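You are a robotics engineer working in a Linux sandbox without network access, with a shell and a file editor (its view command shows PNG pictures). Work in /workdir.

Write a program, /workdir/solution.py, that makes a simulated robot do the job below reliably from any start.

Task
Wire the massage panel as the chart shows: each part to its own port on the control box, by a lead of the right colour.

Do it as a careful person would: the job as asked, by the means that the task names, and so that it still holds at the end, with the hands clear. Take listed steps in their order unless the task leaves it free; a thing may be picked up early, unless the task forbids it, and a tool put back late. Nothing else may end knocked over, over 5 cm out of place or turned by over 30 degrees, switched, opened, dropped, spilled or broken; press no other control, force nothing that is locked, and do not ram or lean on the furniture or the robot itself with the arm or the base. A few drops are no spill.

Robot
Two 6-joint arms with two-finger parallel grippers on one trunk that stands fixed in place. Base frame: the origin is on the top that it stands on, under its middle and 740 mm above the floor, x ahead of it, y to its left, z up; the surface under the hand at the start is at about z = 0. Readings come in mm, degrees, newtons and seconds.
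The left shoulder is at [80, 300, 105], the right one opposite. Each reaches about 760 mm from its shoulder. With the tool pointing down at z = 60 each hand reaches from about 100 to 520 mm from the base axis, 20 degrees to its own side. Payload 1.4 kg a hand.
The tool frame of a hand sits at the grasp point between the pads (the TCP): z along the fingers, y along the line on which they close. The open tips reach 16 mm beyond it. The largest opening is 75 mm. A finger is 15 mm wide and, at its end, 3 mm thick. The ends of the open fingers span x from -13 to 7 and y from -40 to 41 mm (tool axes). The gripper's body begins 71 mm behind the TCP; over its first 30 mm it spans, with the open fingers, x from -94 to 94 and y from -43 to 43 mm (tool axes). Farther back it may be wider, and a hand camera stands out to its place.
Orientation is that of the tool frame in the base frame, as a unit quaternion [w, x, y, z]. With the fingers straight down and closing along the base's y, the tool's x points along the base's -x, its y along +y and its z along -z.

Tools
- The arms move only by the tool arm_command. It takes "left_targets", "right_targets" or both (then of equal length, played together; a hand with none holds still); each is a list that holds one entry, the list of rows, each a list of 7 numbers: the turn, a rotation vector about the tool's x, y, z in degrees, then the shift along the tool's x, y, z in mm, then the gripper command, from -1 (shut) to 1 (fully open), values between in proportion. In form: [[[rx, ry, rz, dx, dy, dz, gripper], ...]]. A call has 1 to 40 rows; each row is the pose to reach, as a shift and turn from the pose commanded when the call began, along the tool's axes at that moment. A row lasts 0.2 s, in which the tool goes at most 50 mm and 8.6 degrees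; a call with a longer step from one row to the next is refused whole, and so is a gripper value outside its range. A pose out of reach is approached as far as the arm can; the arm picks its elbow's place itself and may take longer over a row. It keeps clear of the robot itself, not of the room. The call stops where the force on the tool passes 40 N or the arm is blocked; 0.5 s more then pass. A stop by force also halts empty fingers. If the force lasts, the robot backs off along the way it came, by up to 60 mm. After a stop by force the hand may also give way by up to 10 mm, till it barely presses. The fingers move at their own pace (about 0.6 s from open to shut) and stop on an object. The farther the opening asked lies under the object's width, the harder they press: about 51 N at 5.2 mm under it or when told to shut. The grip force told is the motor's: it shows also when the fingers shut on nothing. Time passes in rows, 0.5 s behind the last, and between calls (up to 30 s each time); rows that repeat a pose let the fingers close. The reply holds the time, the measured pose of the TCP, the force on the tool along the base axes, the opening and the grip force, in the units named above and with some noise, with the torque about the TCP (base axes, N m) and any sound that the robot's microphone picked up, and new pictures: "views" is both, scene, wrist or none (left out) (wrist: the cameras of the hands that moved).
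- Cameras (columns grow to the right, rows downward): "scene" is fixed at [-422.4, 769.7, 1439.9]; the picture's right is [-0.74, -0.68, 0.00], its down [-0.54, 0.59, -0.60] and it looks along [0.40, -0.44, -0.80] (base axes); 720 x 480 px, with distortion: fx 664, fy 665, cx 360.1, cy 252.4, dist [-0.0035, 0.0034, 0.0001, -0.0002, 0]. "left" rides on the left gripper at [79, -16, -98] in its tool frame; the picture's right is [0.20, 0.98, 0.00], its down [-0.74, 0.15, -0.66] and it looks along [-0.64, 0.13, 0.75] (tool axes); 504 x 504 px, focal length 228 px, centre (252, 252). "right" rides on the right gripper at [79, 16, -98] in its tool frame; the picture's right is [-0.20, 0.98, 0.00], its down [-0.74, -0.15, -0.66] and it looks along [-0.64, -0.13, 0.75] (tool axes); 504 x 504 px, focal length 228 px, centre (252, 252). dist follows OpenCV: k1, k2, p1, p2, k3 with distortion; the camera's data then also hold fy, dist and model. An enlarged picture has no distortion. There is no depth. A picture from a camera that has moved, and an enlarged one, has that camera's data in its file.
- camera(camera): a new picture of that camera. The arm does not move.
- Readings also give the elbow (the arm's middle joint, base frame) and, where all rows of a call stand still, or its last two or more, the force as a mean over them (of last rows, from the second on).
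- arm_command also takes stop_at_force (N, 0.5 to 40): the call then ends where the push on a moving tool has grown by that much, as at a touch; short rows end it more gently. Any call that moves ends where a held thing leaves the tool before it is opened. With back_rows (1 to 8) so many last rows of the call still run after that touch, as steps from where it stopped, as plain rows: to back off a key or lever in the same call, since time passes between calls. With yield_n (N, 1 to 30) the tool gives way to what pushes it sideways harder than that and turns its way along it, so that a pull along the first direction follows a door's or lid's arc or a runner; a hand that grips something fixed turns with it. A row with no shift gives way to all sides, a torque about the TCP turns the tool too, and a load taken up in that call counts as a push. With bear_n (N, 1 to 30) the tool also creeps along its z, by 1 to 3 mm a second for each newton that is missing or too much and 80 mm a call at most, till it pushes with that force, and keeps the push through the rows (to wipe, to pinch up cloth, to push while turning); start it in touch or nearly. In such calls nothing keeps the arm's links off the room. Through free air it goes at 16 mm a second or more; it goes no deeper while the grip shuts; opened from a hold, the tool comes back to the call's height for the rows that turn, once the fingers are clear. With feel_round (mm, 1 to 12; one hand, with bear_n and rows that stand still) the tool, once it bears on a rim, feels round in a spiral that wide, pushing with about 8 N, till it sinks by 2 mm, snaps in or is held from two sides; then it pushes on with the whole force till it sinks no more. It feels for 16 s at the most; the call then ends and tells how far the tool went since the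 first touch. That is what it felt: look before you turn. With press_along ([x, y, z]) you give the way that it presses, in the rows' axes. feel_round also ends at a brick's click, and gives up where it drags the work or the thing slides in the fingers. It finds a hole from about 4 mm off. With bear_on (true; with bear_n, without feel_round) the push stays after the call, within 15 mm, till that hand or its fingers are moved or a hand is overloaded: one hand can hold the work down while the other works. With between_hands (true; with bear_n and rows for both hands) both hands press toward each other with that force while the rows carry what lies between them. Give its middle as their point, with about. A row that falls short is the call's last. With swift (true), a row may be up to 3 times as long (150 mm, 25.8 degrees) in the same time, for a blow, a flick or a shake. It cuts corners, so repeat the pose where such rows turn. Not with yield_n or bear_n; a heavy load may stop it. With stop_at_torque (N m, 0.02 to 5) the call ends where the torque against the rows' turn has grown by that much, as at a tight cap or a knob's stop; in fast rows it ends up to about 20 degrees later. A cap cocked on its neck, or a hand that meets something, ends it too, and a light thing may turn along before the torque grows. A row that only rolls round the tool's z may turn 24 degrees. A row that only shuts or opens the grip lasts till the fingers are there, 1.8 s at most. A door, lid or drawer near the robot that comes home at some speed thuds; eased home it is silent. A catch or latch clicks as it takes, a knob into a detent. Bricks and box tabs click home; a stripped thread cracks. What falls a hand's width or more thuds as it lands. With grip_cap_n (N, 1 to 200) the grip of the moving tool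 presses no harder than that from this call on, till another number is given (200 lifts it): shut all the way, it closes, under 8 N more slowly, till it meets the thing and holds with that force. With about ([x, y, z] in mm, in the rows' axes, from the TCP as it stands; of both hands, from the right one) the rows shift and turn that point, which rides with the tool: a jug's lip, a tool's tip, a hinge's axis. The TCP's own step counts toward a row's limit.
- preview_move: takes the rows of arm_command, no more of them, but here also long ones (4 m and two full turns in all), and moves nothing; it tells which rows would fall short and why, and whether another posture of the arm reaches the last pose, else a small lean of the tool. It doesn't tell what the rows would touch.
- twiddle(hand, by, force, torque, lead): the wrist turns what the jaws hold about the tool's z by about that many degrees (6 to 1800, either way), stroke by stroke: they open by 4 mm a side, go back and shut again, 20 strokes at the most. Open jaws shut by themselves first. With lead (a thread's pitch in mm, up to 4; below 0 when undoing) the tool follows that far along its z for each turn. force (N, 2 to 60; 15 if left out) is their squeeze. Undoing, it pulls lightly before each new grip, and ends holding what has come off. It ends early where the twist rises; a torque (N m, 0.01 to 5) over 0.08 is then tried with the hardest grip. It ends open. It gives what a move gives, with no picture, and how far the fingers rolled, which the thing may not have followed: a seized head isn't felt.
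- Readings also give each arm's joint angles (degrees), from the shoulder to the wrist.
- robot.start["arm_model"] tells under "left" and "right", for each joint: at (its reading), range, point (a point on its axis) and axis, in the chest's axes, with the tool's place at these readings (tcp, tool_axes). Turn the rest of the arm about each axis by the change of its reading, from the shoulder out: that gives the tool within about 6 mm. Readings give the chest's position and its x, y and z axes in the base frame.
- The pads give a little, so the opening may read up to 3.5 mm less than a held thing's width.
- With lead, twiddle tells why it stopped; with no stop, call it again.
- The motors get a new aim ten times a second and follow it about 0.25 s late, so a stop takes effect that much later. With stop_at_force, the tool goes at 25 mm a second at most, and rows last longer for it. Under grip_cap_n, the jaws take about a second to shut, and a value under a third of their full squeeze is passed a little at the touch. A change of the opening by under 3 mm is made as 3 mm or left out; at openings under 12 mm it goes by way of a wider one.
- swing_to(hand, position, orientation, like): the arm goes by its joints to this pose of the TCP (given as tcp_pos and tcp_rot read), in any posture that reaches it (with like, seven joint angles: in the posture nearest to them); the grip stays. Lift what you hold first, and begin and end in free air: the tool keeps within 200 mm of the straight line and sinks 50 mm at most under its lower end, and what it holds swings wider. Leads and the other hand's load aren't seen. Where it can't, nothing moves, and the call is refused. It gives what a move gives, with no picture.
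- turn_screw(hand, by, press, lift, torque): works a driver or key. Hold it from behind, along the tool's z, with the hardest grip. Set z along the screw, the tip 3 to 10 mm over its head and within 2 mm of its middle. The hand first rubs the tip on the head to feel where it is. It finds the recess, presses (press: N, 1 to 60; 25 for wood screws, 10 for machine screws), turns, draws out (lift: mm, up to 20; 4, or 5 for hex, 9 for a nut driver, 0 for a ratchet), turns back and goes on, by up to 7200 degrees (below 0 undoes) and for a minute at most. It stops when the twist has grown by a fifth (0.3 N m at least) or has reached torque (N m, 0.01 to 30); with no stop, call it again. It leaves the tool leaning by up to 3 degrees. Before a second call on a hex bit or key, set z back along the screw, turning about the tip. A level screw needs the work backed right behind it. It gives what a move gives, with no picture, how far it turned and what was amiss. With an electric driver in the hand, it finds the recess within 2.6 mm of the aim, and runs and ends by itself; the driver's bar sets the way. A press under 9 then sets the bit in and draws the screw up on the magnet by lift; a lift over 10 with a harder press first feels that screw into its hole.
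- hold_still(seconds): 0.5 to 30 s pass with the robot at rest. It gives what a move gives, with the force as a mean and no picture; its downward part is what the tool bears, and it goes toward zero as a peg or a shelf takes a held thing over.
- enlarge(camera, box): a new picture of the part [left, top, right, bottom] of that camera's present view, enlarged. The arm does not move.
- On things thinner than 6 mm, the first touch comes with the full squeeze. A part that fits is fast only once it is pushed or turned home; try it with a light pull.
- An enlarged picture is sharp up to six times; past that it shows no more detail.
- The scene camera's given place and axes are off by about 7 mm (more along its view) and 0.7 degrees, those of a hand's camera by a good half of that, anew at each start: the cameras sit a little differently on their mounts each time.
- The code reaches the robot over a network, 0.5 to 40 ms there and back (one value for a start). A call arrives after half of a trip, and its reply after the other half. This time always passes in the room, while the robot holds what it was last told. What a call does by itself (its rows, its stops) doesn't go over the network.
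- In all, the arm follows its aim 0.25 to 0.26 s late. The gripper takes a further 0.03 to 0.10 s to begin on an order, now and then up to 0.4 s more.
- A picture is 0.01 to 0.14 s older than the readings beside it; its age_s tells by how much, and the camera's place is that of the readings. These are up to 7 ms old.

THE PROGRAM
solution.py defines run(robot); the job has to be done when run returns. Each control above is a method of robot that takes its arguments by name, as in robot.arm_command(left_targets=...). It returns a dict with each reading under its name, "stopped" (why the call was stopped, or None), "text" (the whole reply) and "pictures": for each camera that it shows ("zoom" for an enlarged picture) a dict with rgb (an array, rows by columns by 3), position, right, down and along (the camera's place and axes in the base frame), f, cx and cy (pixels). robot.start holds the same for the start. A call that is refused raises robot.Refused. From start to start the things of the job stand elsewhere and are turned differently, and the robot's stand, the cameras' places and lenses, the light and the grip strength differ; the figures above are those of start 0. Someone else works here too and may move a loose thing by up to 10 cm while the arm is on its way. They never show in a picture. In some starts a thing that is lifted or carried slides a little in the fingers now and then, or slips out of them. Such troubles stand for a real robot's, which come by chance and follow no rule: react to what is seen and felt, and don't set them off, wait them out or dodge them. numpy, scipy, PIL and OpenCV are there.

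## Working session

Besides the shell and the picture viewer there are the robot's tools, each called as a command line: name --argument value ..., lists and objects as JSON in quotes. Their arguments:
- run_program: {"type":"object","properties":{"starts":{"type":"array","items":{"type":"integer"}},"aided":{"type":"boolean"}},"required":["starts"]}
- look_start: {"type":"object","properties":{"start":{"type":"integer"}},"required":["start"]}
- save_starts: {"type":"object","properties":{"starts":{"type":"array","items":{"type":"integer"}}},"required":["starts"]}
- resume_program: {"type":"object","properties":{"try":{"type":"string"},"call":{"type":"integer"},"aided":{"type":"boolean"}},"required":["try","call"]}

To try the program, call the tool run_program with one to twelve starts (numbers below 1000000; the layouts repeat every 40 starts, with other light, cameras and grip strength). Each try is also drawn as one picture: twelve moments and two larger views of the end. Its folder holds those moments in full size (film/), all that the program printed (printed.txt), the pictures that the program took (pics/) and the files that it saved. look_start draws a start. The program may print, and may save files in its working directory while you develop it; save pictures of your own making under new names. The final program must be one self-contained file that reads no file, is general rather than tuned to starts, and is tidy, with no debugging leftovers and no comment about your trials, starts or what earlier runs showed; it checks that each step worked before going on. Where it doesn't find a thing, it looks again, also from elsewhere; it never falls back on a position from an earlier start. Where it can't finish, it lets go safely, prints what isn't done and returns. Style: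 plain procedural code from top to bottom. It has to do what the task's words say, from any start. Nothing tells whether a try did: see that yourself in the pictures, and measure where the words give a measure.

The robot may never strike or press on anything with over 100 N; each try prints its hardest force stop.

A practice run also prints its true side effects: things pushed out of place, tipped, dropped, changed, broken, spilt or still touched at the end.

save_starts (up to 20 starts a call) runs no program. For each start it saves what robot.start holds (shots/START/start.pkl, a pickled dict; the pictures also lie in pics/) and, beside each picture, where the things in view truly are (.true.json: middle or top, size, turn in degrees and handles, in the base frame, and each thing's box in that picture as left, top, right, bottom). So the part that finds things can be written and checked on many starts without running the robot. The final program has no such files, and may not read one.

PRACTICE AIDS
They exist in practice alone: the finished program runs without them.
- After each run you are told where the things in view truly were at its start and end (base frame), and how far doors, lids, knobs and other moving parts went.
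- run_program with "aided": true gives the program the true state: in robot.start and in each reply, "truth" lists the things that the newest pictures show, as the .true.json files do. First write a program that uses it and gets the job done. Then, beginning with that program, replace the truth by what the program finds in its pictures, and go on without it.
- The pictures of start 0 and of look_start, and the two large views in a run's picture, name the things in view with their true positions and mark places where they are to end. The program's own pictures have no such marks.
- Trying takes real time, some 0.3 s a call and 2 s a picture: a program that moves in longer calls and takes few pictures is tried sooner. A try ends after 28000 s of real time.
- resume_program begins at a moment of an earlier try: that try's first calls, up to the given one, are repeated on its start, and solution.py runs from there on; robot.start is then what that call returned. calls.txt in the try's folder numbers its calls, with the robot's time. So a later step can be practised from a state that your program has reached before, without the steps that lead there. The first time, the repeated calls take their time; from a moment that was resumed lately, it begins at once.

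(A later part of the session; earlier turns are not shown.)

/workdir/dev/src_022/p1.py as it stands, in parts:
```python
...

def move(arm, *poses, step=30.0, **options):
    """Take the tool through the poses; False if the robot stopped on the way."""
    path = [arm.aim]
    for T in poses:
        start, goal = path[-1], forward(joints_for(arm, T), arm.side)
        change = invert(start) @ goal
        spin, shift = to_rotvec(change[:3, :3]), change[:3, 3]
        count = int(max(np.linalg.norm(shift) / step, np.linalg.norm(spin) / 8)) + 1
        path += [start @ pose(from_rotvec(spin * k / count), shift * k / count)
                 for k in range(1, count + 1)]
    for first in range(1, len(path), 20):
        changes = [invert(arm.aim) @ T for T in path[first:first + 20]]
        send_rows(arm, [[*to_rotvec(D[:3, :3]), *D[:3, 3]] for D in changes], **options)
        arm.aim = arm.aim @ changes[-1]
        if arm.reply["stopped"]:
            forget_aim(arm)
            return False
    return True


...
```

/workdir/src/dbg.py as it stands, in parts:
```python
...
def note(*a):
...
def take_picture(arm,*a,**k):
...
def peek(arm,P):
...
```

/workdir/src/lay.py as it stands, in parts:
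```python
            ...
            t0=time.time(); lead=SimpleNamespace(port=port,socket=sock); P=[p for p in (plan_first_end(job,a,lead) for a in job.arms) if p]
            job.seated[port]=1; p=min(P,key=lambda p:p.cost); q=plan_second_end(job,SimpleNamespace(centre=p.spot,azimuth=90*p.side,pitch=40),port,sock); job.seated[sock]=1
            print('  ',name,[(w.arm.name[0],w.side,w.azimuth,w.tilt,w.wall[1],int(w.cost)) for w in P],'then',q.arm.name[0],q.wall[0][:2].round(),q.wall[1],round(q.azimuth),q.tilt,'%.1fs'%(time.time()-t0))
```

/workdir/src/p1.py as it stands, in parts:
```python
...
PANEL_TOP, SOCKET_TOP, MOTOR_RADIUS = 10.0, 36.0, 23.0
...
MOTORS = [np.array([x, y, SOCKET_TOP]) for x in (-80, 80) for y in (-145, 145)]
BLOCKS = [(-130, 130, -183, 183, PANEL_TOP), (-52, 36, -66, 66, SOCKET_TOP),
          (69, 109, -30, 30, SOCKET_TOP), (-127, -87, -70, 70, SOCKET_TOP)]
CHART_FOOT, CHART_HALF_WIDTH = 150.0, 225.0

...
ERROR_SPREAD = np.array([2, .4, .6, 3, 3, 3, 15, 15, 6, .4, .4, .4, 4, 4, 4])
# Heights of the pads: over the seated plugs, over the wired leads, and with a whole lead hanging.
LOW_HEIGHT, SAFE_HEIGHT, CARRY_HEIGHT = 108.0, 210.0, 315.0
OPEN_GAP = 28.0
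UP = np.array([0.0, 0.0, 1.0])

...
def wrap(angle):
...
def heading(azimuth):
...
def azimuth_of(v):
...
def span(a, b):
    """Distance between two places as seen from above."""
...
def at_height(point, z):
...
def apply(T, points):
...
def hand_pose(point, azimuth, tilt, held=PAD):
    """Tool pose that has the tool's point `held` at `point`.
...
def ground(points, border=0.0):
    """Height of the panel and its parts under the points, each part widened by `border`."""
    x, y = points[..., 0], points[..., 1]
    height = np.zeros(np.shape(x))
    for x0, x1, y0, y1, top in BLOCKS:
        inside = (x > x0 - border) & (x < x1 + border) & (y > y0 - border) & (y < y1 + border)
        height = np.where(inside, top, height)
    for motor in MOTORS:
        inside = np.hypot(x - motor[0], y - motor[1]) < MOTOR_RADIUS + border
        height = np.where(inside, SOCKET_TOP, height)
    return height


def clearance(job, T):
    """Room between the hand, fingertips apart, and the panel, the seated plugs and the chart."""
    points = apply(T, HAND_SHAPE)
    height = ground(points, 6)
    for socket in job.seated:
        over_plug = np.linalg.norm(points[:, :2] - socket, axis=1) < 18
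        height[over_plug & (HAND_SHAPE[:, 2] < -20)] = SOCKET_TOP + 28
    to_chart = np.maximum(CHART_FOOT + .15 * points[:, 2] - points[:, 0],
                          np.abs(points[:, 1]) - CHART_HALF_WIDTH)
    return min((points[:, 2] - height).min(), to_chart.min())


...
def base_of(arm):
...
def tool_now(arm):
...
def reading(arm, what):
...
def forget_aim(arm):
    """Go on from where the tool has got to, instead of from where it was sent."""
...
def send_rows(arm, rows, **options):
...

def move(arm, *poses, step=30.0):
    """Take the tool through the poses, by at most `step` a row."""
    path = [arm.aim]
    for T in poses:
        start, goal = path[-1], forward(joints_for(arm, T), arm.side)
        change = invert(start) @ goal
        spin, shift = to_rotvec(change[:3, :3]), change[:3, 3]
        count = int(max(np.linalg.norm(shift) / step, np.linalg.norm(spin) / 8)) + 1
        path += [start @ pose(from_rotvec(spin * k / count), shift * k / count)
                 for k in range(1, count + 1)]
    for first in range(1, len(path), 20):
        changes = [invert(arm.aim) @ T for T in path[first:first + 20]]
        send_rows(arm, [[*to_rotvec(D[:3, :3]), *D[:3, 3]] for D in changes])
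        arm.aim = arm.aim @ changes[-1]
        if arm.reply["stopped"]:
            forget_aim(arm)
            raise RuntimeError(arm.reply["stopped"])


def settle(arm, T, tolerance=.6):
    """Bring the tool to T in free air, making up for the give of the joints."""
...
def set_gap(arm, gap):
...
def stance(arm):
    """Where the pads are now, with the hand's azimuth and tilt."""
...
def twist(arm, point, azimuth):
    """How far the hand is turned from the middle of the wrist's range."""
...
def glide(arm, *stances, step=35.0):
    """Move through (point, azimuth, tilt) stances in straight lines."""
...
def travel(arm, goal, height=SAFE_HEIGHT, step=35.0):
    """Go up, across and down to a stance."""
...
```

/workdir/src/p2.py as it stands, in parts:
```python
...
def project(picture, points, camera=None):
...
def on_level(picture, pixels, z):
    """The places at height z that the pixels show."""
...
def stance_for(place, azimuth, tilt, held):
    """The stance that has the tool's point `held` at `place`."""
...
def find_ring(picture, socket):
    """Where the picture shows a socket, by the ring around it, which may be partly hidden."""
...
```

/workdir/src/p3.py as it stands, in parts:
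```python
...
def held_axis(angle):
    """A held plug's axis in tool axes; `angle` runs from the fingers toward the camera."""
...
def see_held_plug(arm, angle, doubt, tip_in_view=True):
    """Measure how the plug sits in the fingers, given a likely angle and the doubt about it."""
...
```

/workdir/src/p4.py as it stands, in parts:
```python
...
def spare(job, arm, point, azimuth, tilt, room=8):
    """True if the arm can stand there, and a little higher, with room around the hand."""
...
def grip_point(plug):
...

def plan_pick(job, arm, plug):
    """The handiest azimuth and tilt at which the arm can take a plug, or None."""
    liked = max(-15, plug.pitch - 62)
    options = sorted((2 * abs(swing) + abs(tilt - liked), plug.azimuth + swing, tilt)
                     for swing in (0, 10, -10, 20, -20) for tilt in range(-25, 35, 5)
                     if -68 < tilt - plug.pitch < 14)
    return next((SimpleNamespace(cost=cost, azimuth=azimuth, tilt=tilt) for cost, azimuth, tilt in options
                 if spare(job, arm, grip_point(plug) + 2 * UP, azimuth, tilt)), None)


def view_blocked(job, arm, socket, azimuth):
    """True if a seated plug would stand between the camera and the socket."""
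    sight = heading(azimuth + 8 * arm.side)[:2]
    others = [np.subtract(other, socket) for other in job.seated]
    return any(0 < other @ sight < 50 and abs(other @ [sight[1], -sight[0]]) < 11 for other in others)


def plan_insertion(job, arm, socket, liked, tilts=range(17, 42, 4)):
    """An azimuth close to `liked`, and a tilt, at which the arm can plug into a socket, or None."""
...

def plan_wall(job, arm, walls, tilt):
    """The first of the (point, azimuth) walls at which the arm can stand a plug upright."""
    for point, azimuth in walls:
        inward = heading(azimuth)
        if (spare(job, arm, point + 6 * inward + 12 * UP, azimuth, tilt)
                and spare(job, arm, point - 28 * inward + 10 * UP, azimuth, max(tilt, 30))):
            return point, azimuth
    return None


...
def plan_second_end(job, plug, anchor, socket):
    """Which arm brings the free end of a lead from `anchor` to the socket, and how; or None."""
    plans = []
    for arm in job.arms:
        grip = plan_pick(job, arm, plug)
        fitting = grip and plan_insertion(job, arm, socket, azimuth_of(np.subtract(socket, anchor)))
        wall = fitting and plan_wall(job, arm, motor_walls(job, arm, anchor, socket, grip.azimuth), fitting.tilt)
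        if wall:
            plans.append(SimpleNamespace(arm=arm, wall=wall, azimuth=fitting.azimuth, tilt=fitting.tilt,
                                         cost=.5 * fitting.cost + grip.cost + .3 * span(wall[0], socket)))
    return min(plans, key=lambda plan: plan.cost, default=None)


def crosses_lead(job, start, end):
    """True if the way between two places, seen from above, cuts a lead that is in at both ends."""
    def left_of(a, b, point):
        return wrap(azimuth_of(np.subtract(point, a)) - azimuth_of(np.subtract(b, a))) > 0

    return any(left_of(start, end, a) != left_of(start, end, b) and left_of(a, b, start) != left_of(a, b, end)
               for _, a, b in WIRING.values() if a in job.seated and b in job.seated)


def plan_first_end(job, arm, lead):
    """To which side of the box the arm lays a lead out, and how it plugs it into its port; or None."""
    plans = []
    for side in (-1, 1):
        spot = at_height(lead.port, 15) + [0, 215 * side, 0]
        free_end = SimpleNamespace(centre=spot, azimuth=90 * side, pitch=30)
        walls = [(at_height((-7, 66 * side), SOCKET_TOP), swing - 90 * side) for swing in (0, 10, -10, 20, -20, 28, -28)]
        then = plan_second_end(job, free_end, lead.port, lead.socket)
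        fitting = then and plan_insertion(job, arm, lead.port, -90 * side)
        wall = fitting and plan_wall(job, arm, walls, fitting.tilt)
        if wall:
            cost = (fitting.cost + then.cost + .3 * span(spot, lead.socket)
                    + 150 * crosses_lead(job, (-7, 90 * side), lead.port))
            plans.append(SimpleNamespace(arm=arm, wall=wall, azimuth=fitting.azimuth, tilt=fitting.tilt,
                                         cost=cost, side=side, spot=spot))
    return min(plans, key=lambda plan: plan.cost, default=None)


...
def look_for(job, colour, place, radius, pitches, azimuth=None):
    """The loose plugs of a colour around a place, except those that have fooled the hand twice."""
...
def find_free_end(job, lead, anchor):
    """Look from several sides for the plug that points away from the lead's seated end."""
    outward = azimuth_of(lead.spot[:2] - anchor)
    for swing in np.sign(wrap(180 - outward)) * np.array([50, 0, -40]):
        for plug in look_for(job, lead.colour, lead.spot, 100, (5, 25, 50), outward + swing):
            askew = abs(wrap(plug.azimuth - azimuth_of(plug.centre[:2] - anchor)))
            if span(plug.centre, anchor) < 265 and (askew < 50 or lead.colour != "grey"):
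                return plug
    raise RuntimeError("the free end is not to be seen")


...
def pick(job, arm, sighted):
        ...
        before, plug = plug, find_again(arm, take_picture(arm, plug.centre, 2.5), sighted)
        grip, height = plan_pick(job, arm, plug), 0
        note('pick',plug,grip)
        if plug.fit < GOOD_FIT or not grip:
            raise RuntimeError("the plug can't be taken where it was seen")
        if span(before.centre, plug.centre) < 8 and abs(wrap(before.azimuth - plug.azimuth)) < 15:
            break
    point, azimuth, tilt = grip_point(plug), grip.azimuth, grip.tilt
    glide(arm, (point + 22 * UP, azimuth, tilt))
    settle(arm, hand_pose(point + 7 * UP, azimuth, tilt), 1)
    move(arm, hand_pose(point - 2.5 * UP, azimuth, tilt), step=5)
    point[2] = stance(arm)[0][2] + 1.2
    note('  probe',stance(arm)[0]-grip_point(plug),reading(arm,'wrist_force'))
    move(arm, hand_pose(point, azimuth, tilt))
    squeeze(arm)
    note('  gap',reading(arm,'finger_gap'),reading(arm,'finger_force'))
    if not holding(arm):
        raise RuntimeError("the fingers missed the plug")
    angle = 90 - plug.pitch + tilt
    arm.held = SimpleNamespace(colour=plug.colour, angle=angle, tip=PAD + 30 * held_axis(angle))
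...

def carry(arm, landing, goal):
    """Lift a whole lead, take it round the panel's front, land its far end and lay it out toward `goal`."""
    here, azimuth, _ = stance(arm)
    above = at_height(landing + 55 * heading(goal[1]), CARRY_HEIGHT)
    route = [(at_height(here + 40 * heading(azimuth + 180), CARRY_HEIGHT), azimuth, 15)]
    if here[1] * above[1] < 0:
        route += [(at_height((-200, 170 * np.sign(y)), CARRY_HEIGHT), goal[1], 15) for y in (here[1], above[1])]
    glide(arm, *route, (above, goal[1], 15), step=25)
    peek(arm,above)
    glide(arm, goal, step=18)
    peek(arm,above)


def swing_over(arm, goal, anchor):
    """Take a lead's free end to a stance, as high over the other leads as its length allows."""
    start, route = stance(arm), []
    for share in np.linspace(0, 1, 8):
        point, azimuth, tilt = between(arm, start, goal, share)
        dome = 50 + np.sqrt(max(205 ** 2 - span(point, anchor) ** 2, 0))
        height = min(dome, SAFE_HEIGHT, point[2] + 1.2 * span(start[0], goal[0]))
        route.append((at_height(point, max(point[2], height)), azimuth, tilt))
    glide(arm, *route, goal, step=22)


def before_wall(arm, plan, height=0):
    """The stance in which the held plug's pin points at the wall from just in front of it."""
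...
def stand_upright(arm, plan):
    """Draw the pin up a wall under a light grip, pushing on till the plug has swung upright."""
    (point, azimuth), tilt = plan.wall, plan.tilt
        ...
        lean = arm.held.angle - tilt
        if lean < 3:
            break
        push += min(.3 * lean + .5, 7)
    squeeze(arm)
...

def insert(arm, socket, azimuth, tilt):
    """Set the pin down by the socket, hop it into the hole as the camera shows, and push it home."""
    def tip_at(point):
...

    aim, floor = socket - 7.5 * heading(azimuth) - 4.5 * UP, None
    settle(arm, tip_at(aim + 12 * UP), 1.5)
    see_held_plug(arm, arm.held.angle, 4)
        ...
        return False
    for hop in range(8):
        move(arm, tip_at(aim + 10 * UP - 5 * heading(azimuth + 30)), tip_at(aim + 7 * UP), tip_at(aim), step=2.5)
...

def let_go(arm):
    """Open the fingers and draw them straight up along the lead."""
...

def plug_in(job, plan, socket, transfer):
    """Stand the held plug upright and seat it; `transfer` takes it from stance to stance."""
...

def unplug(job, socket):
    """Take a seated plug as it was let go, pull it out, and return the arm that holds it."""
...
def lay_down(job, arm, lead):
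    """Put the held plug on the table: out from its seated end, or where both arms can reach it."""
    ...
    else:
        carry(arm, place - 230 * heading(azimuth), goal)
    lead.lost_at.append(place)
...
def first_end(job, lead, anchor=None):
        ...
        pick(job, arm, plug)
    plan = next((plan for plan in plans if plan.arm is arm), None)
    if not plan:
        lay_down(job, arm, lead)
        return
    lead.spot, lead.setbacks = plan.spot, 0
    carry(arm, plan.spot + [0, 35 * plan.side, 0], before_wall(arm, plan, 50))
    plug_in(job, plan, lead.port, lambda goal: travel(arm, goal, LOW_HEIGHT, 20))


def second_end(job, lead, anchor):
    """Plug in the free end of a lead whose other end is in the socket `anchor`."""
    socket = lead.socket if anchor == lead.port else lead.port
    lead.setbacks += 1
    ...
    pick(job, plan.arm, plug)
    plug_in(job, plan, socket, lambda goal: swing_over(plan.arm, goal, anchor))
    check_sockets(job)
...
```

View /workdir/pics/m.png

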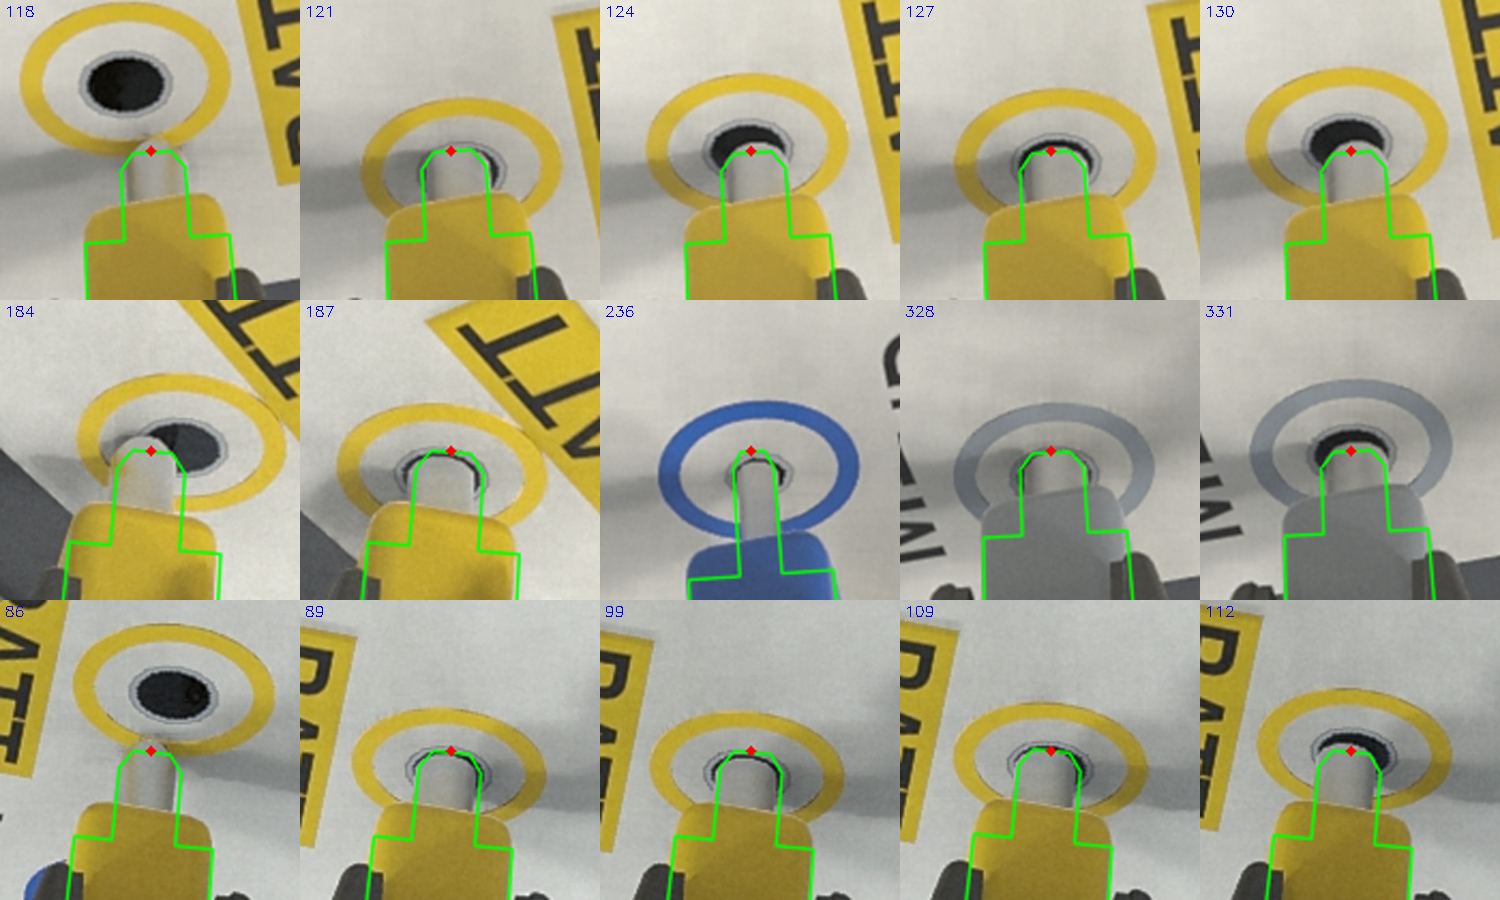

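View /workdir/pics/m1.png

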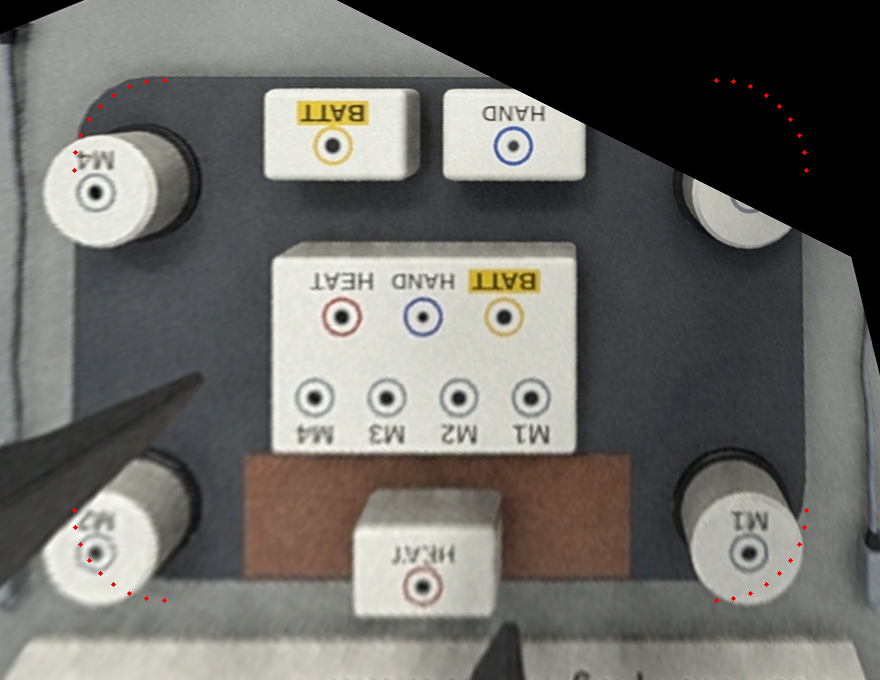

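```bash
cd /workdir/src; python3 - <<'EOF'
def sub(s,a,b):
    assert s.count(a)==1,(s.count(a),a); return s.replace(a,b)
def cut(s,a,b,new):
    i=s.index(a); j=s.index(b,i); return s[:i]+new+s[j:]
s=open('p1.py').read()
s=sub(s,'''BLOCKS = [(-130, 130, -183, 183, PANEL_TOP), (-52, 36, -66, 66, SOCKET_TOP),
          (69, 109, -30, 30, SOCKET_TOP), (-127, -87, -70, 70, SOCKET_TOP)]
''','''# Rounded blocks as seen from above: middle, half length and width without the rounding, radius, top.
BLOCKS = [((-6, 0), (86, 143), 40, PANEL_TOP), ((-8, 0), (44, 66), 0, SOCKET_TOP),
          ((89, 0), (20, 30), 0, SOCKET_TOP), ((-107, 0), (20, 70), 0, SOCKET_TOP),
          *((motor[:2], (0, 0), MOTOR_RADIUS, SOCKET_TOP) for motor in MOTORS)]
''')
s=cut(s,"    x, y = points[..., 0], points[..., 1]","def clearance",'''    height = np.zeros(points.shape[:-1])
    for middle, half, radius, top in BLOCKS:
        outside = np.linalg.norm((abs(points[..., :2] - middle) - half).clip(0), axis=-1)
        height = np.where(outside <= radius + border, top, height)
    return height


''')
s=sub(s,'''# Heights of the pads: over the seated plugs, over the wired leads, and with a whole lead hanging.
LOW_HEIGHT, SAFE_HEIGHT, CARRY_HEIGHT = 108.0, 210.0, 315.0
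OPEN_GAP = 28.0
''','''# Heights of the pads: over the seated plugs, over the wired leads, and with a whole lead hanging.
LOW_HEIGHT, SAFE_HEIGHT, CARRY_HEIGHT = 108.0, 210.0, 300.0
OPEN_GAP, NARROW_GAP = 28.0, 19.0
''')
s=sub(s,"def move(arm, *poses, step=30.0):","def move(arm, *poses, step=30.0, **options):")
s=sub(s,"*D[:3, 3]] for D in changes])","*D[:3, 3]] for D in changes], **options)")
open('p1.py','w').write(s)

s=open('p3.py').read()
s=sub(s,'''< 14


def see''','''< 17


def see''')
open('p3.py','w').write(s)

s=open('p4.py').read()
s=cut(s,"def plan_pick(","def view_blocked",'''def fingers_fit(T, gap):
    """True if the fingertips, opened to `gap`, come down on neither the panel nor its parts."""
    tips = apply(T, [(x, side * (gap / 2 + y), z) for side in (-1, 1)
                     for x, y, z in ((-8, 3, 16), (5, 3, 16), (-14, 6, 4), (7, 6, 4))])
    return (tips[:, 2] - ground(tips, 1.5)).min() > -4


def plan_pick(job, arm, plug):
    """The handiest azimuth, tilt and opening with which the arm can take a plug, or None."""
    liked, point = max(-15, plug.pitch - 62), grip_point(plug)
    options = sorted((2 * abs(swing) + abs(tilt - liked) + 2 * (OPEN_GAP - gap), plug.azimuth + swing, tilt, gap)
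                     for swing in (0, 10, -10, 20, -20) for tilt in range(-25, 35, 5)
                     for gap in (OPEN_GAP, NARROW_GAP)
                     if -68 < tilt - plug.pitch < 14 and (gap == OPEN_GAP or swing == 0))
    return next((SimpleNamespace(cost=cost, azimuth=azimuth, tilt=tilt, gap=gap)
                 for cost, azimuth, tilt, gap in options if spare(job, arm, point + 2 * UP, azimuth, tilt)
                 and fingers_fit(hand_pose(point, azimuth, tilt), gap)), None)


''')
s=cut(s,"def plan_wall(","def crosses_lead",'''def plan_wall(job, arm, tilt, near, azimuth, anchor=None):
    """A place on a motor's side, and the way toward it, at which to stand a plug upright; or None.

    It should be close to `near`, take little turning from `azimuth`, and lie within the lead's
    reach of its seated end, if it has one.
    """
    options = []
    for motor in MOTORS:
        plugged = any(span(motor, socket) < 1 for socket in job.seated)
        for inward in range(0, 360, 15):
            point = motor - MOTOR_RADIUS * heading(inward)
            cost = span(point, near) + .5 * abs(twist(arm, point, inward) - twist(arm, point, azimuth)) + 150 * plugged
            if anchor is None:
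                options.append((cost, point, inward))
            elif span(point, anchor) < 190:
                options.append((cost + .5 * abs(wrap(inward - azimuth_of(point[:2] - anchor))), point, inward))
    return next(((point, inward) for _, point, inward in sorted(options, key=lambda option: option[0])
                 if spare(job, arm, point + 6 * heading(inward) + 12 * UP, inward, tilt)
                 and spare(job, arm, point - 28 * heading(inward) + 10 * UP, inward, max(tilt, 30))), None)


def plan_second_end(job, plug, anchor, socket):
    """Which arm brings the free end of a lead from `anchor` to the socket, and how; or None."""
    plans = []
    for arm in job.arms:
        grip = plan_pick(job, arm, plug)
        fitting = grip and plan_insertion(job, arm, socket, azimuth_of(np.subtract(socket, anchor)))
        wall = fitting and plan_wall(job, arm, fitting.tilt, socket, grip.azimuth, anchor)
        if wall:
            plans.append(SimpleNamespace(arm=arm, wall=wall, azimuth=fitting.azimuth, tilt=fitting.tilt,
                                         cost=.5 * fitting.cost + grip.cost + .3 * span(wall[0], socket)))
    return min(plans, key=lambda plan: plan.cost, default=None)


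''')
s=cut(s,"        spot = at_height(lead.port, 15) +","    return min(plans",'''        spot = at_height((-10, lead.port[1] + 215 * side), 15)
        free_end = SimpleNamespace(centre=spot + 10 * UP, azimuth=90 * side, pitch=40)
        then = plan_second_end(job, free_end, lead.port, lead.socket)
        fitting = then and plan_insertion(job, arm, lead.port, -90 * side)
        if fitting:
            cost = fitting.cost + then.cost + .3 * span(spot, lead.socket) + 150 * crosses_lead(job, spot, lead.port)
            plans.append(SimpleNamespace(arm=arm, azimuth=fitting.azimuth, tilt=fitting.tilt, cost=cost, spot=spot))
''')
s=sub(s,'''    glide(arm, (point + 22 * UP, azimuth, tilt))
    settle(arm, hand_pose(point + 7 * UP, azimuth, tilt), 1)
    move(arm, hand_pose(point - 2.5 * UP, azimuth, tilt), step=5)
''','''    if abs(reading(arm, "finger_gap") - grip.gap) > 3:
        set_gap(arm, grip.gap)
    glide(arm, (point + 25 * UP, azimuth, tilt))
    settle(arm, hand_pose(point + 13 * UP, azimuth, tilt), 1)
    move(arm, hand_pose(point - 2.5 * UP, azimuth, tilt), step=3, stop_at_force=26)
''')
s=cut(s,"def carry(","def swing_over",'''def carry(arm, goal, landing):
    """Lift a whole lead, take it round the panel's front, land its far end and draw it out to `goal`."""
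    here, azimuth, _ = stance(arm)
    above = landing + 65 * heading(goal[1])
    route = [(at_height((here[0], np.sign(here[1]) * max(abs(here[1]), 200)), CARRY_HEIGHT), azimuth, 15)]
    if abs(here[1]) < 100:
        route.insert(0, (at_height(here, CARRY_HEIGHT), azimuth, 15))
    if here[1] * above[1] < 0:
        route += [(at_height((-200, 170 * np.sign(y)), CARRY_HEIGHT), goal[1], 15) for y in (here[1], above[1])]
    glide(arm, (here + 40 * UP, azimuth, 15), *route, (at_height(above, CARRY_HEIGHT), goal[1], 15), step=25)
    peek(arm,above)
    arc = [(at_height(goal[0] + share * (above - goal[0]), height), *goal[1:])
           for share, height in ((.95, 215), (.55, 200), (.25, 160), (.05, 110))]
    glide(arm, *arc, goal, step=16)
    peek(arm,above)


''')
s=sub(s,"        if lean < 3:\n","        if lean < 5:\n")
s=cut(s,"    for hop in range(8):","def let_go",'''    for hop in range(7):
        move(arm, tip_at(aim + 11 * UP - 5 * heading(azimuth + 30)), tip_at(aim + 8 * UP), tip_at(aim), step=2.5)
        picture = take_picture(arm, socket, 3.6)
        tip = apply(picture.tool, arm.held.tip)
        miss = find_ring(picture, socket) - on_level(picture, project(picture, tip), SOCKET_TOP)
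        note('  hop',hop,'aim',aim-socket,'tip',tip-socket,'miss',miss[:2],reading(arm,'wrist_force'))
        if hop == 0:
            floor = tip[2]
            aim[2] = floor - 4.5
        elif floor - tip[2] > 1.2 or np.linalg.norm(miss) < .6 + .15 * hop:
            send_rows(arm, [[0] * 6] * 8, bear_n=27, press_along=held_axis(tilt).tolist())
            forget_aim(arm)
            note('  feel',apply(tool_now(arm),arm.held.tip)-socket,reading(arm,'wrist_force'),[l[:90] for l in arm.reply['text'].split('\\n') if not l.startswith(('left','right','chest','t:'))])
            return "snap" in arm.reply["text"]
        move(arm, tip_at(aim + 11 * UP), step=4)
        aim += miss * (.8 if hop else 1)
    return False


''')
s=sub(s,"    aim, floor = socket - 7.5 * heading(azimuth) - 4.5 * UP, None\n","    aim = socket - 7.5 * heading(azimuth) - 4.5 * UP\n")
s=cut(s,"def plug_in(","def unplug",'''def plug_in(job, plan, socket, anchor=None):
    """Stand the held plug upright and seat it. A lead with no seated end is laid out on the way."""
    arm, place = plan.arm, at_height(socket, SOCKET_TOP)
    for _ in range(4):
        if arm.held.angle > plan.tilt + 8:
            if anchor:
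                swing_over(arm, before_wall(arm, plan, 50), anchor)
            else:
                travel(arm, before_wall(arm, plan, 50), LOW_HEIGHT, 22)
            stand_upright(arm, plan)
        fitting = plan_insertion(job, arm, socket, plan.azimuth, arm.held.angle + np.array([2, 4, 0, 6]))
        note(' fitting',fitting)
        if not fitting:
            break
        beside = place + 14 * UP - 7.5 * heading(fitting.azimuth)
        goal = stance_for(beside, fitting.azimuth, fitting.tilt, arm.held.tip)
        if span(stance(arm)[0], place) < 20:
            travel(arm, goal, 0, 5)
        elif anchor:
            swing_over(arm, goal, anchor)
        else:
            carry(arm, goal, place + 1.15 * (plan.spot - place))
        if insert(arm, place, fitting.azimuth, fitting.tilt):
            job.seated[socket] = SimpleNamespace(arm=arm, stance=stance(arm), held=arm.held)
            let_go(arm)
            peek(arm,place)
            return
        point, azimuth, tilt = stance(arm)
        glide(arm, (point + 18 * UP, azimuth, tilt), step=5)
        see_held_plug(arm, arm.held.angle, 6)
    raise RuntimeError("the plug did not go in")


''')
s=sub(s,"        carry(arm, place - 230 * heading(azimuth), goal)","        carry(arm, goal, place - 250 * heading(azimuth))")
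s=cut(s,"    plan = next((plan for plan in plans if plan.arm is arm), None)\n    if not plan:","def second_end",'''    plan = next((plan for plan in plans if plan.arm is arm), None)
    if plan:
        plan.wall = plan_wall(job, arm, plan.tilt, *stance(arm)[:2])
    if plan and plan.wall:
        note('wall',plan.wall)
        lead.spot, lead.setbacks = plan.spot, 0
        plug_in(job, plan, lead.port)
    else:
        lay_down(job, arm, lead)


''')
s=sub(s,"    plug_in(job, plan, socket, lambda goal: swing_over(plan.arm, goal, anchor))","    plug_in(job, plan, socket, anchor)")
s=sub(s,'''        for plug in look_for(job, lead.colour, lead.spot, 100, (5, 25, 50), outward + swing):
''','''        plugs = look_for(job, lead.colour, lead.spot, 100, (5, 25, 50), outward + swing)
        for plug in sorted(plugs, key=lambda plug: span(plug.centre, lead.spot) - 200 * plug.fit):
''')
open('p4.py','w').write(s)
s=open('lay.py').read()
s=s.replace("w.side,w.azimuth,w.tilt,w.wall[1],","int(w.spot[1]),w.azimuth,w.tilt,").replace("centre=p.spot,azimuth=90*p.side","centre=p.spot+10*UP,azimuth=90*np.sign(p.spot[1])")
s=s.replace("job.seated[port]=1;","W=[plan_wall(job,w.arm,w.tilt,np.array([-180,260*w.arm.side,40]),180) for w in P]; print('      ',[(w[0][:2].round().tolist(),w[1]) for w in W]); job.seated[port]=1;")
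open('lay.py','w').write(s)
EOF
python3 lay.py | head -31;  LIMIT=3 ./mk 1
```

```text
PANEL (381, 33)
       [([-57.0, 145.0], 180), ([-57.0, -145.0], 180)]
   BATT [('l', -179, 90, 17, 75), ('r', -179, 150, 17, 135)] then r [ -80. -122.] 270 -135 17 0.1sTraceback (most recent call last):
  File "/workdir/src/lay.py", line 31, in <module>
    t0=time.time(); lead=SimpleNamespace(port=port,socket=sock); P=[p for p in (plan_first_end(job,a,lead) for a in job.arms) if p]
                                                                               ^^^^^^^^^^^^^^^^^^^^^^^^^^^^^^^^^^^^^^^^^^^^^^
  File "/workdir/src/lay.py", line 31, in <genexpr>
    t0=time.time(); lead=SimpleNamespace(port=port,socket=sock); P=[p for p in (plan_first_end(job,a,lead) for a in job.arms) if p]
                                                                                ~~~~~~~~~~~~~~^^^^^^^^^^^^
  File "p4", line 100, in plan_first_end
  File "p4", line 87, in crosses_lead
  File "p4", line 87, in <genexpr>
  File "p4", line 85, in left_of
ValueError: operands could not be broadcast together with shapes (2,) (3,) 
```

```bash
cd /workdir/src; sed -i 's/crosses_lead(job, spot, lead.port)/crosses_lead(job, spot[:2], lead.port)/' p4.py; python3 lay.py | grep -v '^      ' ;  LIMIT=3 ./mk 1
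```

```text
PANEL (381, 33)
   BATT [('l', -179, 90, 17, 75), ('r', -179, 150, 17, 135)] then r [ -80. -122.] 270 -135 17 0.1s
   HAND [('l', 215, -110, 17, 104), ('r', 215, -90, 17, 84)] then l [-80. 122.] 90 152 17 0.1s
   M1 [('l', 263, -100, 17, 71), ('r', 263, -90, 17, 61)] then l [ 68. 125.] 60 75 17 0.2s
   M2 [('l', -199, 110, 17, 58), ('r', -199, 180, 17, 128)] then r [  74. -123.] 285 -67 17 0.2s
   M3 [('l', 199, -120, 17, 63), ('r', 199, -90, 17, 33)] then l [-68. 125.] 120 119 17 0.1s
   HEAT [('l', -251, 100, 17, 225), ('r', -251, 120, 17, 245)] then r [ -68. -125.] 240 -103 25 0.2s
   M4 [('l', -263, 110, 17, 68), ('r', -263, 120, 17, 78)] then r [ -68. -125.] 240 -133 17 0.1s
PANEL (416, 68)
   BATT [('l', -179, 90, 17, 75), ('r', 251, -90, 21, 152)] then r [ -80. -122.] 270 -135 17 0.1s
   HAND [('l', 215, -110, 17, 104), ('r', 215, -90, 17, 84)] then l [-80. 122.] 90 152 17 0.1s
   M1 [('l', 263, -100, 17, 71), ('r', 263, -100, 29, 107)] then l [ 74. 123.] 75 75 17 0.2s
   M2 [('l', -199, 110, 17, 68), ('r', -199, 180, 25, 162)] then r [  80. -122.] 270 -87 17 0.3s
   M3 [('l', 199, -120, 17, 63), ('r', 199, -100, 17, 43)] then l [-68. 125.] 120 119 17 0.2s
   HEAT [('l', -251, 100, 17, 243), ('r', -251, 140, 17, 283)] then r [ -68. -125.] 240 -103 37 0.2s
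   M4 [('l', -263, 110, 17, 68), ('r', -263, 150, 17, 108)] then r [ -68. -125.] 240 -133 17 0.1s
PANEL (416, -3)
   BATT [('l', -179, 90, 17, 75), ('r', -179, 150, 17, 135)] then r [ -80. -122.] 270 -135 17 0.1s
   HAND [('l', 215, -130, 17, 124), ('r', 215, -90, 17, 84)] then l [-80. 122.] 90 152 17 0.1s
   M1 [('l', 263, -120, 17, 91), ('r', 263, -90, 17, 61)] then l [ 74. 123.] 75 75 17 0.2s
   M2 [('l', -199, 110, 17, 63), ('r', -199, 140, 29, 129)] then r [  74. -123.] 285 -77 17 0.2s
   M3 [('l', 199, -150, 17, 93), ('r', 199, -90, 17, 33)] then l [-68. 125.] 120 119 17 0.1s
   HEAT [('l', -251, 100, 17, 230), ('r', -251, 120, 17, 250)] then r [ -68. -125.] 240 -113 25 0.2s
   M4 [('l', -263, 110, 17, 68), ('r', -263, 120, 17, 78)] then r [ -68. -125.] 240 -133 17 0.2s
PANEL (381, 386)
   BATT [('l', -179, 90, 17, 75)] then l [ -80. -122.] 270 -135 17 0.0s
   HAND [('l', 215, -90, 17, 106)] then l [-68. 125.] 120 152 17 0.0s
   M1 [('l', 263, -90, 17, 126)] then l [ 92. 125.] 120 125 17 0.1s
   M2 [('l', -199, 110, 17, 63)] then l [  80. -122.] 270 -77 17 0.0s
   M3 [('l', 199, -90, 17, 53)] then l [-68. 125.] 120 119 17 0.0s
   HEAT [('l', -251, 100, 17, 188)] then l [ -68. -125.] 240 87 17 0.1s
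   M4 [('l', -263, 110, 17, 68)] then l [ -68. -125.] 240 -133 17 0.1s
```

```bash
cd /workdir/src; python3 - <<'EOF'
s=open('p4.py').read()
s=s.replace('''            cost = fitting.cost + then.cost + .3 * span(spot, lead.socket) + 150 * crosses_lead(job, spot[:2], lead.port)
''','''            cost = (fitting.cost + then.cost + .3 * span(spot, lead.socket) + max(span(spot, base_of(arm)) - 640, 0)
                    + 150 * crosses_lead(job, spot[:2], lead.port))
''')
open('p4.py','w').write(s)
EOF
LIMIT=3 ./mk 1
```

```text
(no output)
```

run_program --starts '[14,2,3,19]' --aided true

```text
start 14: the program ran to its end; ended at 1009 s after 726 calls; force stops 0; side effects: none; picture: runs/024_start14/film.png
truly, at the start (base frame, mm): grey lead middle [356.0, 253.0, 3.0]; grey plug middle [212.0, 253.0, 6.0], turned -90.0 degrees; grey plug middle [500.0, 253.0, 6.0], turned -90.0 degrees; grey lead middle [356.0, -187.0, 3.0]; grey plug middle [212.0, -187.0, 6.0], turned -90.0 degrees; grey plug middle [500.0, -187.0, 6.0], turned -90.0 degrees; grey lead middle [378.0, 373.0, 3.0]; grey plug middle [235.0, 387.0, 6.0], turned -95.0 degrees; grey plug middle [521.0, 359.0, 6.0], turned -95.0 degrees; grey lead middle [322.0, -277.0, 3.0]; grey plug middle [180.0, -254.0, 6.0], turned -99.0 degrees; grey plug middle [464.0, -301.0, 6.0], turned -99.0 degrees; red lead middle [356.0, 291.0, 3.0]; red plug middle [212.0, 291.0, 6.0], turned -90.0 degrees; red plug middle [500.0, 291.0, 6.0], turned -90.0 degrees; blue lead middle [356.0, -225.0, 3.0]
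truly, at the end (base frame, mm): grey lead middle [405.0, 138.0, 63.0]; grey plug middle [392.0, 81.0, 48.0], turned -11.0 degrees; grey plug middle [461.0, 178.0, 47.0], turned -16.0 degrees; grey lead middle [369.0, 104.0, 73.0]; grey plug middle [392.0, 17.0, 47.0], turned -2.0 degrees; grey plug middle [301.0, 178.0, 47.0], turned 30.0 degrees; grey lead middle [431.0, -26.0, 50.0]; grey plug middle [392.0, 49.0, 47.0], turned -160.0 degrees; grey plug middle [461.0, -112.0, 48.0], turned -156.0 degrees; grey lead middle [379.0, -80.0, 81.0]; grey plug middle [392.0, -15.0, 48.0], turned -140.0 degrees; grey plug middle [301.0, -112.0, 48.0], turned 137.0 degrees; red lead middle [429.0, 27.0, 59.0]; red plug middle [356.0, -3.0, 47.0], turned -170.0 degrees; red plug middle [476.0, 33.0, 47.0], turned -103.0 degrees; blue lead middle [332.0, 87.0, 67.0]
HEAT: the plug sits badly in the fingers.
All seven parts are wired.

start 2: the program ran to its end; ended at 182 s after 124 calls; force stops 0; side effects: none; picture: runs/024_start2/film.png
truly, at the start (base frame, mm): grey lead middle [391.0, 288.0, 3.0]; grey plug middle [248.0, 288.0, 6.0], turned -90.0 degrees; grey plug middle [535.0, 288.0, 6.0], turned -90.0 degrees; grey lead middle [391.0, -152.0, 3.0]; grey plug middle [535.0, -152.0, 6.0], turned -90.0 degrees; grey lead middle [349.0, 375.0, 3.0]; grey plug middle [205.0, 378.0, 6.0], turned -91.0 degrees; grey plug middle [492.0, 373.0, 6.0], turned -91.0 degrees; grey lead middle [349.0, -256.0, 3.0]; grey plug middle [205.0, -258.0, 6.0], turned -89.0 degrees; grey plug middle [493.0, -254.0, 6.0], turned -89.0 degrees; red lead middle [391.0, 326.0, 3.0]; red plug middle [248.0, 326.0, 6.0], turned -90.0 degrees; red plug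 middle [535.0, 326.0, 6.0], turned -90.0 degrees; blue lead middle [394.0, -196.0, 3.0]; blue plug middle [540.0, -189.0, 6.0], turned -87.0 degrees
truly, at the end (base frame, mm): grey lead middle [391.0, 288.0, 3.0]; grey plug middle [248.0, 288.0, 6.0], turned -90.0 degrees; grey plug middle [535.0, 288.0, 6.0], turned -90.0 degrees; grey lead middle [391.0, -152.0, 3.0]; grey plug middle [248.0, -152.0, 6.0], turned -90.0 degrees; grey plug middle [535.0, -152.0, 6.0], turned -90.0 degrees; grey lead middle [349.0, 375.0, 3.0]; grey plug middle [205.0, 378.0, 6.0], turned -91.0 degrees; grey plug middle [492.0, 373.0, 6.0], turned -91.0 degrees; grey lead middle [349.0, -256.0, 3.0]; grey plug middle [205.0, -258.0, 6.0], turned -89.0 degrees; grey plug middle [493.0, -254.0, 6.0], turned -89.0 degrees; red lead middle [391.0, 326.0, 3.0]; red plug middle [248.0, 326.0, 6.0], turned -90.0 degrees; red plug middle [535.0, 326.0, 6.0], turned -90.0 degrees; blue lead middle [394.0, -196.0, 3.0]
BATT: the plug can't be taken where it was seen.
BATT: the plug can't be taken where it was seen.
BATT: the free end is not to be seen.
enough

start 3: the program ran to its end; ended at 598 s after 418 calls; force stops 0; side effects: none; picture: runs/024_start3/film.png
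truly, at the start (base frame, mm): grey lead middle [391.0, 218.0, 3.0]; grey plug middle [535.0, 217.0, 6.0], turned -90.0 degrees; grey lead middle [391.0, -222.0, 3.0]; grey plug middle [248.0, -223.0, 6.0], turned -90.0 degrees; grey plug middle [535.0, -223.0, 6.0], turned -90.0 degrees; grey lead middle [440.0, 324.0, 3.0]; grey plug middle [300.0, 356.0, 6.0], turned -103.0 degrees; grey plug middle [580.0, 291.0, 6.0], turned -103.0 degrees; grey lead middle [373.0, -307.0, 3.0]; grey plug middle [230.0, -301.0, 6.0], turned -92.0 degrees; grey plug middle [517.0, -313.0, 6.0], turned -92.0 degrees; red lead middle [391.0, 256.0, 3.0]; red plug middle [248.0, 256.0, 6.0], turned -90.0 degrees; red plug middle [535.0, 256.0, 6.0], turned -90.0 degrees; blue lead middle [391.0, -260.0, 3.0]; blue plug middle [245.0, -261.0, 6.0], turned -90.0 degrees
truly, at the end (base frame, mm): grey lead middle [480.0, -33.0, 41.0]; grey plug middle [427.0, 13.0, 47.0], turned -160.0 degrees; grey plug middle [500.0, -110.0, 23.0], turned -78.0 degrees; grey lead middle [456.0, 93.0, 57.0]; grey plug middle [496.0, 143.0, 48.0], turned -14.0 degrees; grey lead middle [440.0, 324.0, 3.0]; grey plug middle [300.0, 356.0, 6.0], turned -103.0 degrees; grey plug middle [580.0, 291.0, 6.0], turned -103.0 degrees; grey lead middle [373.0, -307.0, 3.0]; grey plug middle [230.0, -301.0, 6.0], turned -92.0 degrees; grey plug middle [517.0, -313.0, 6.0], turned -92.0 degrees; red lead middle [391.0, 256.0, 3.0]; red plug middle [248.0, 256.0, 6.0], turned -90.0 degrees; red plug middle [535.0, 256.0, 6.0], turned -90.0 degrees; blue plug middle [315.0, 37.0, 45.0], turned 64.0 degrees; yellow lead middle [344.0, 0.0, 56.0]
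M2: stopped in row 1 (right hand): the held thing left the tool; the commanded pose is now the measured one.
M2: the free end is not to be seen.
M2: the free end is not to be seen.
enough

start 19: the program ran to its end; ended at 331 s after 214 calls; force stops 0; side effects: none; picture: runs/024_start19/film.png
truly, at the start (base frame, mm): grey lead middle [356.0, 606.0, 3.0]; grey plug middle [212.0, 606.0, 6.0], turned -90.0 degrees; grey plug middle [500.0, 606.0, 6.0], turned -90.0 degrees; grey lead middle [364.0, 164.0, 3.0]; grey plug middle [221.0, 159.0, 6.0], turned -88.0 degrees; grey plug middle [508.0, 168.0, 6.0], turned -88.0 degrees; grey lead middle [379.0, 676.0, 3.0]; grey plug middle [236.0, 688.0, 6.0], turned -95.0 degrees; grey plug middle [522.0, 663.0, 6.0], turned -95.0 degrees; grey lead middle [434.0, 70.0, 3.0]; grey plug middle [293.0, 41.0, 6.0], turned -79.0 degrees; grey plug middle [575.0, 98.0, 6.0], turned -79.0 degrees; red lead middle [356.0, 645.0, 3.0]; red plug middle [212.0, 644.0, 6.0], turned -90.0 degrees; red plug middle [500.0, 644.0, 6.0], turned -90.0 degrees; blue lead middle [343.0, 97.0, 3.0]
truly, at the end (base frame, mm): grey lead middle [356.0, 606.0, 3.0]; grey plug middle [212.0, 606.0, 6.0], turned -90.0 degrees; grey plug middle [500.0, 606.0, 6.0], turned -90.0 degrees; grey lead middle [364.0, 164.0, 3.0]; grey plug middle [220.0, 159.0, 6.0], turned -88.0 degrees; grey plug middle [508.0, 168.0, 6.0], turned -89.0 degrees; grey lead middle [379.0, 676.0, 3.0]; grey plug middle [236.0, 688.0, 6.0], turned -95.0 degrees; grey plug middle [522.0, 663.0, 6.0], turned -95.0 degrees; grey lead middle [434.0, 69.0, 3.0]; grey plug middle [293.0, 42.0, 6.0], turned -79.0 degrees; grey plug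 middle [575.0, 97.0, 6.0], turned -78.0 degrees; red lead middle [356.0, 645.0, 3.0]; red plug middle [212.0, 644.0, 6.0], turned -90.0 degrees; red plug middle [500.0, 644.0, 6.0], turned -90.0 degrees; blue lead middle [298.0, 415.0, 54.0]
HAND: the free end is not to be seen.
HAND: the free end is not to be seen.
HAND: the free end is not to be seen.
enough
```

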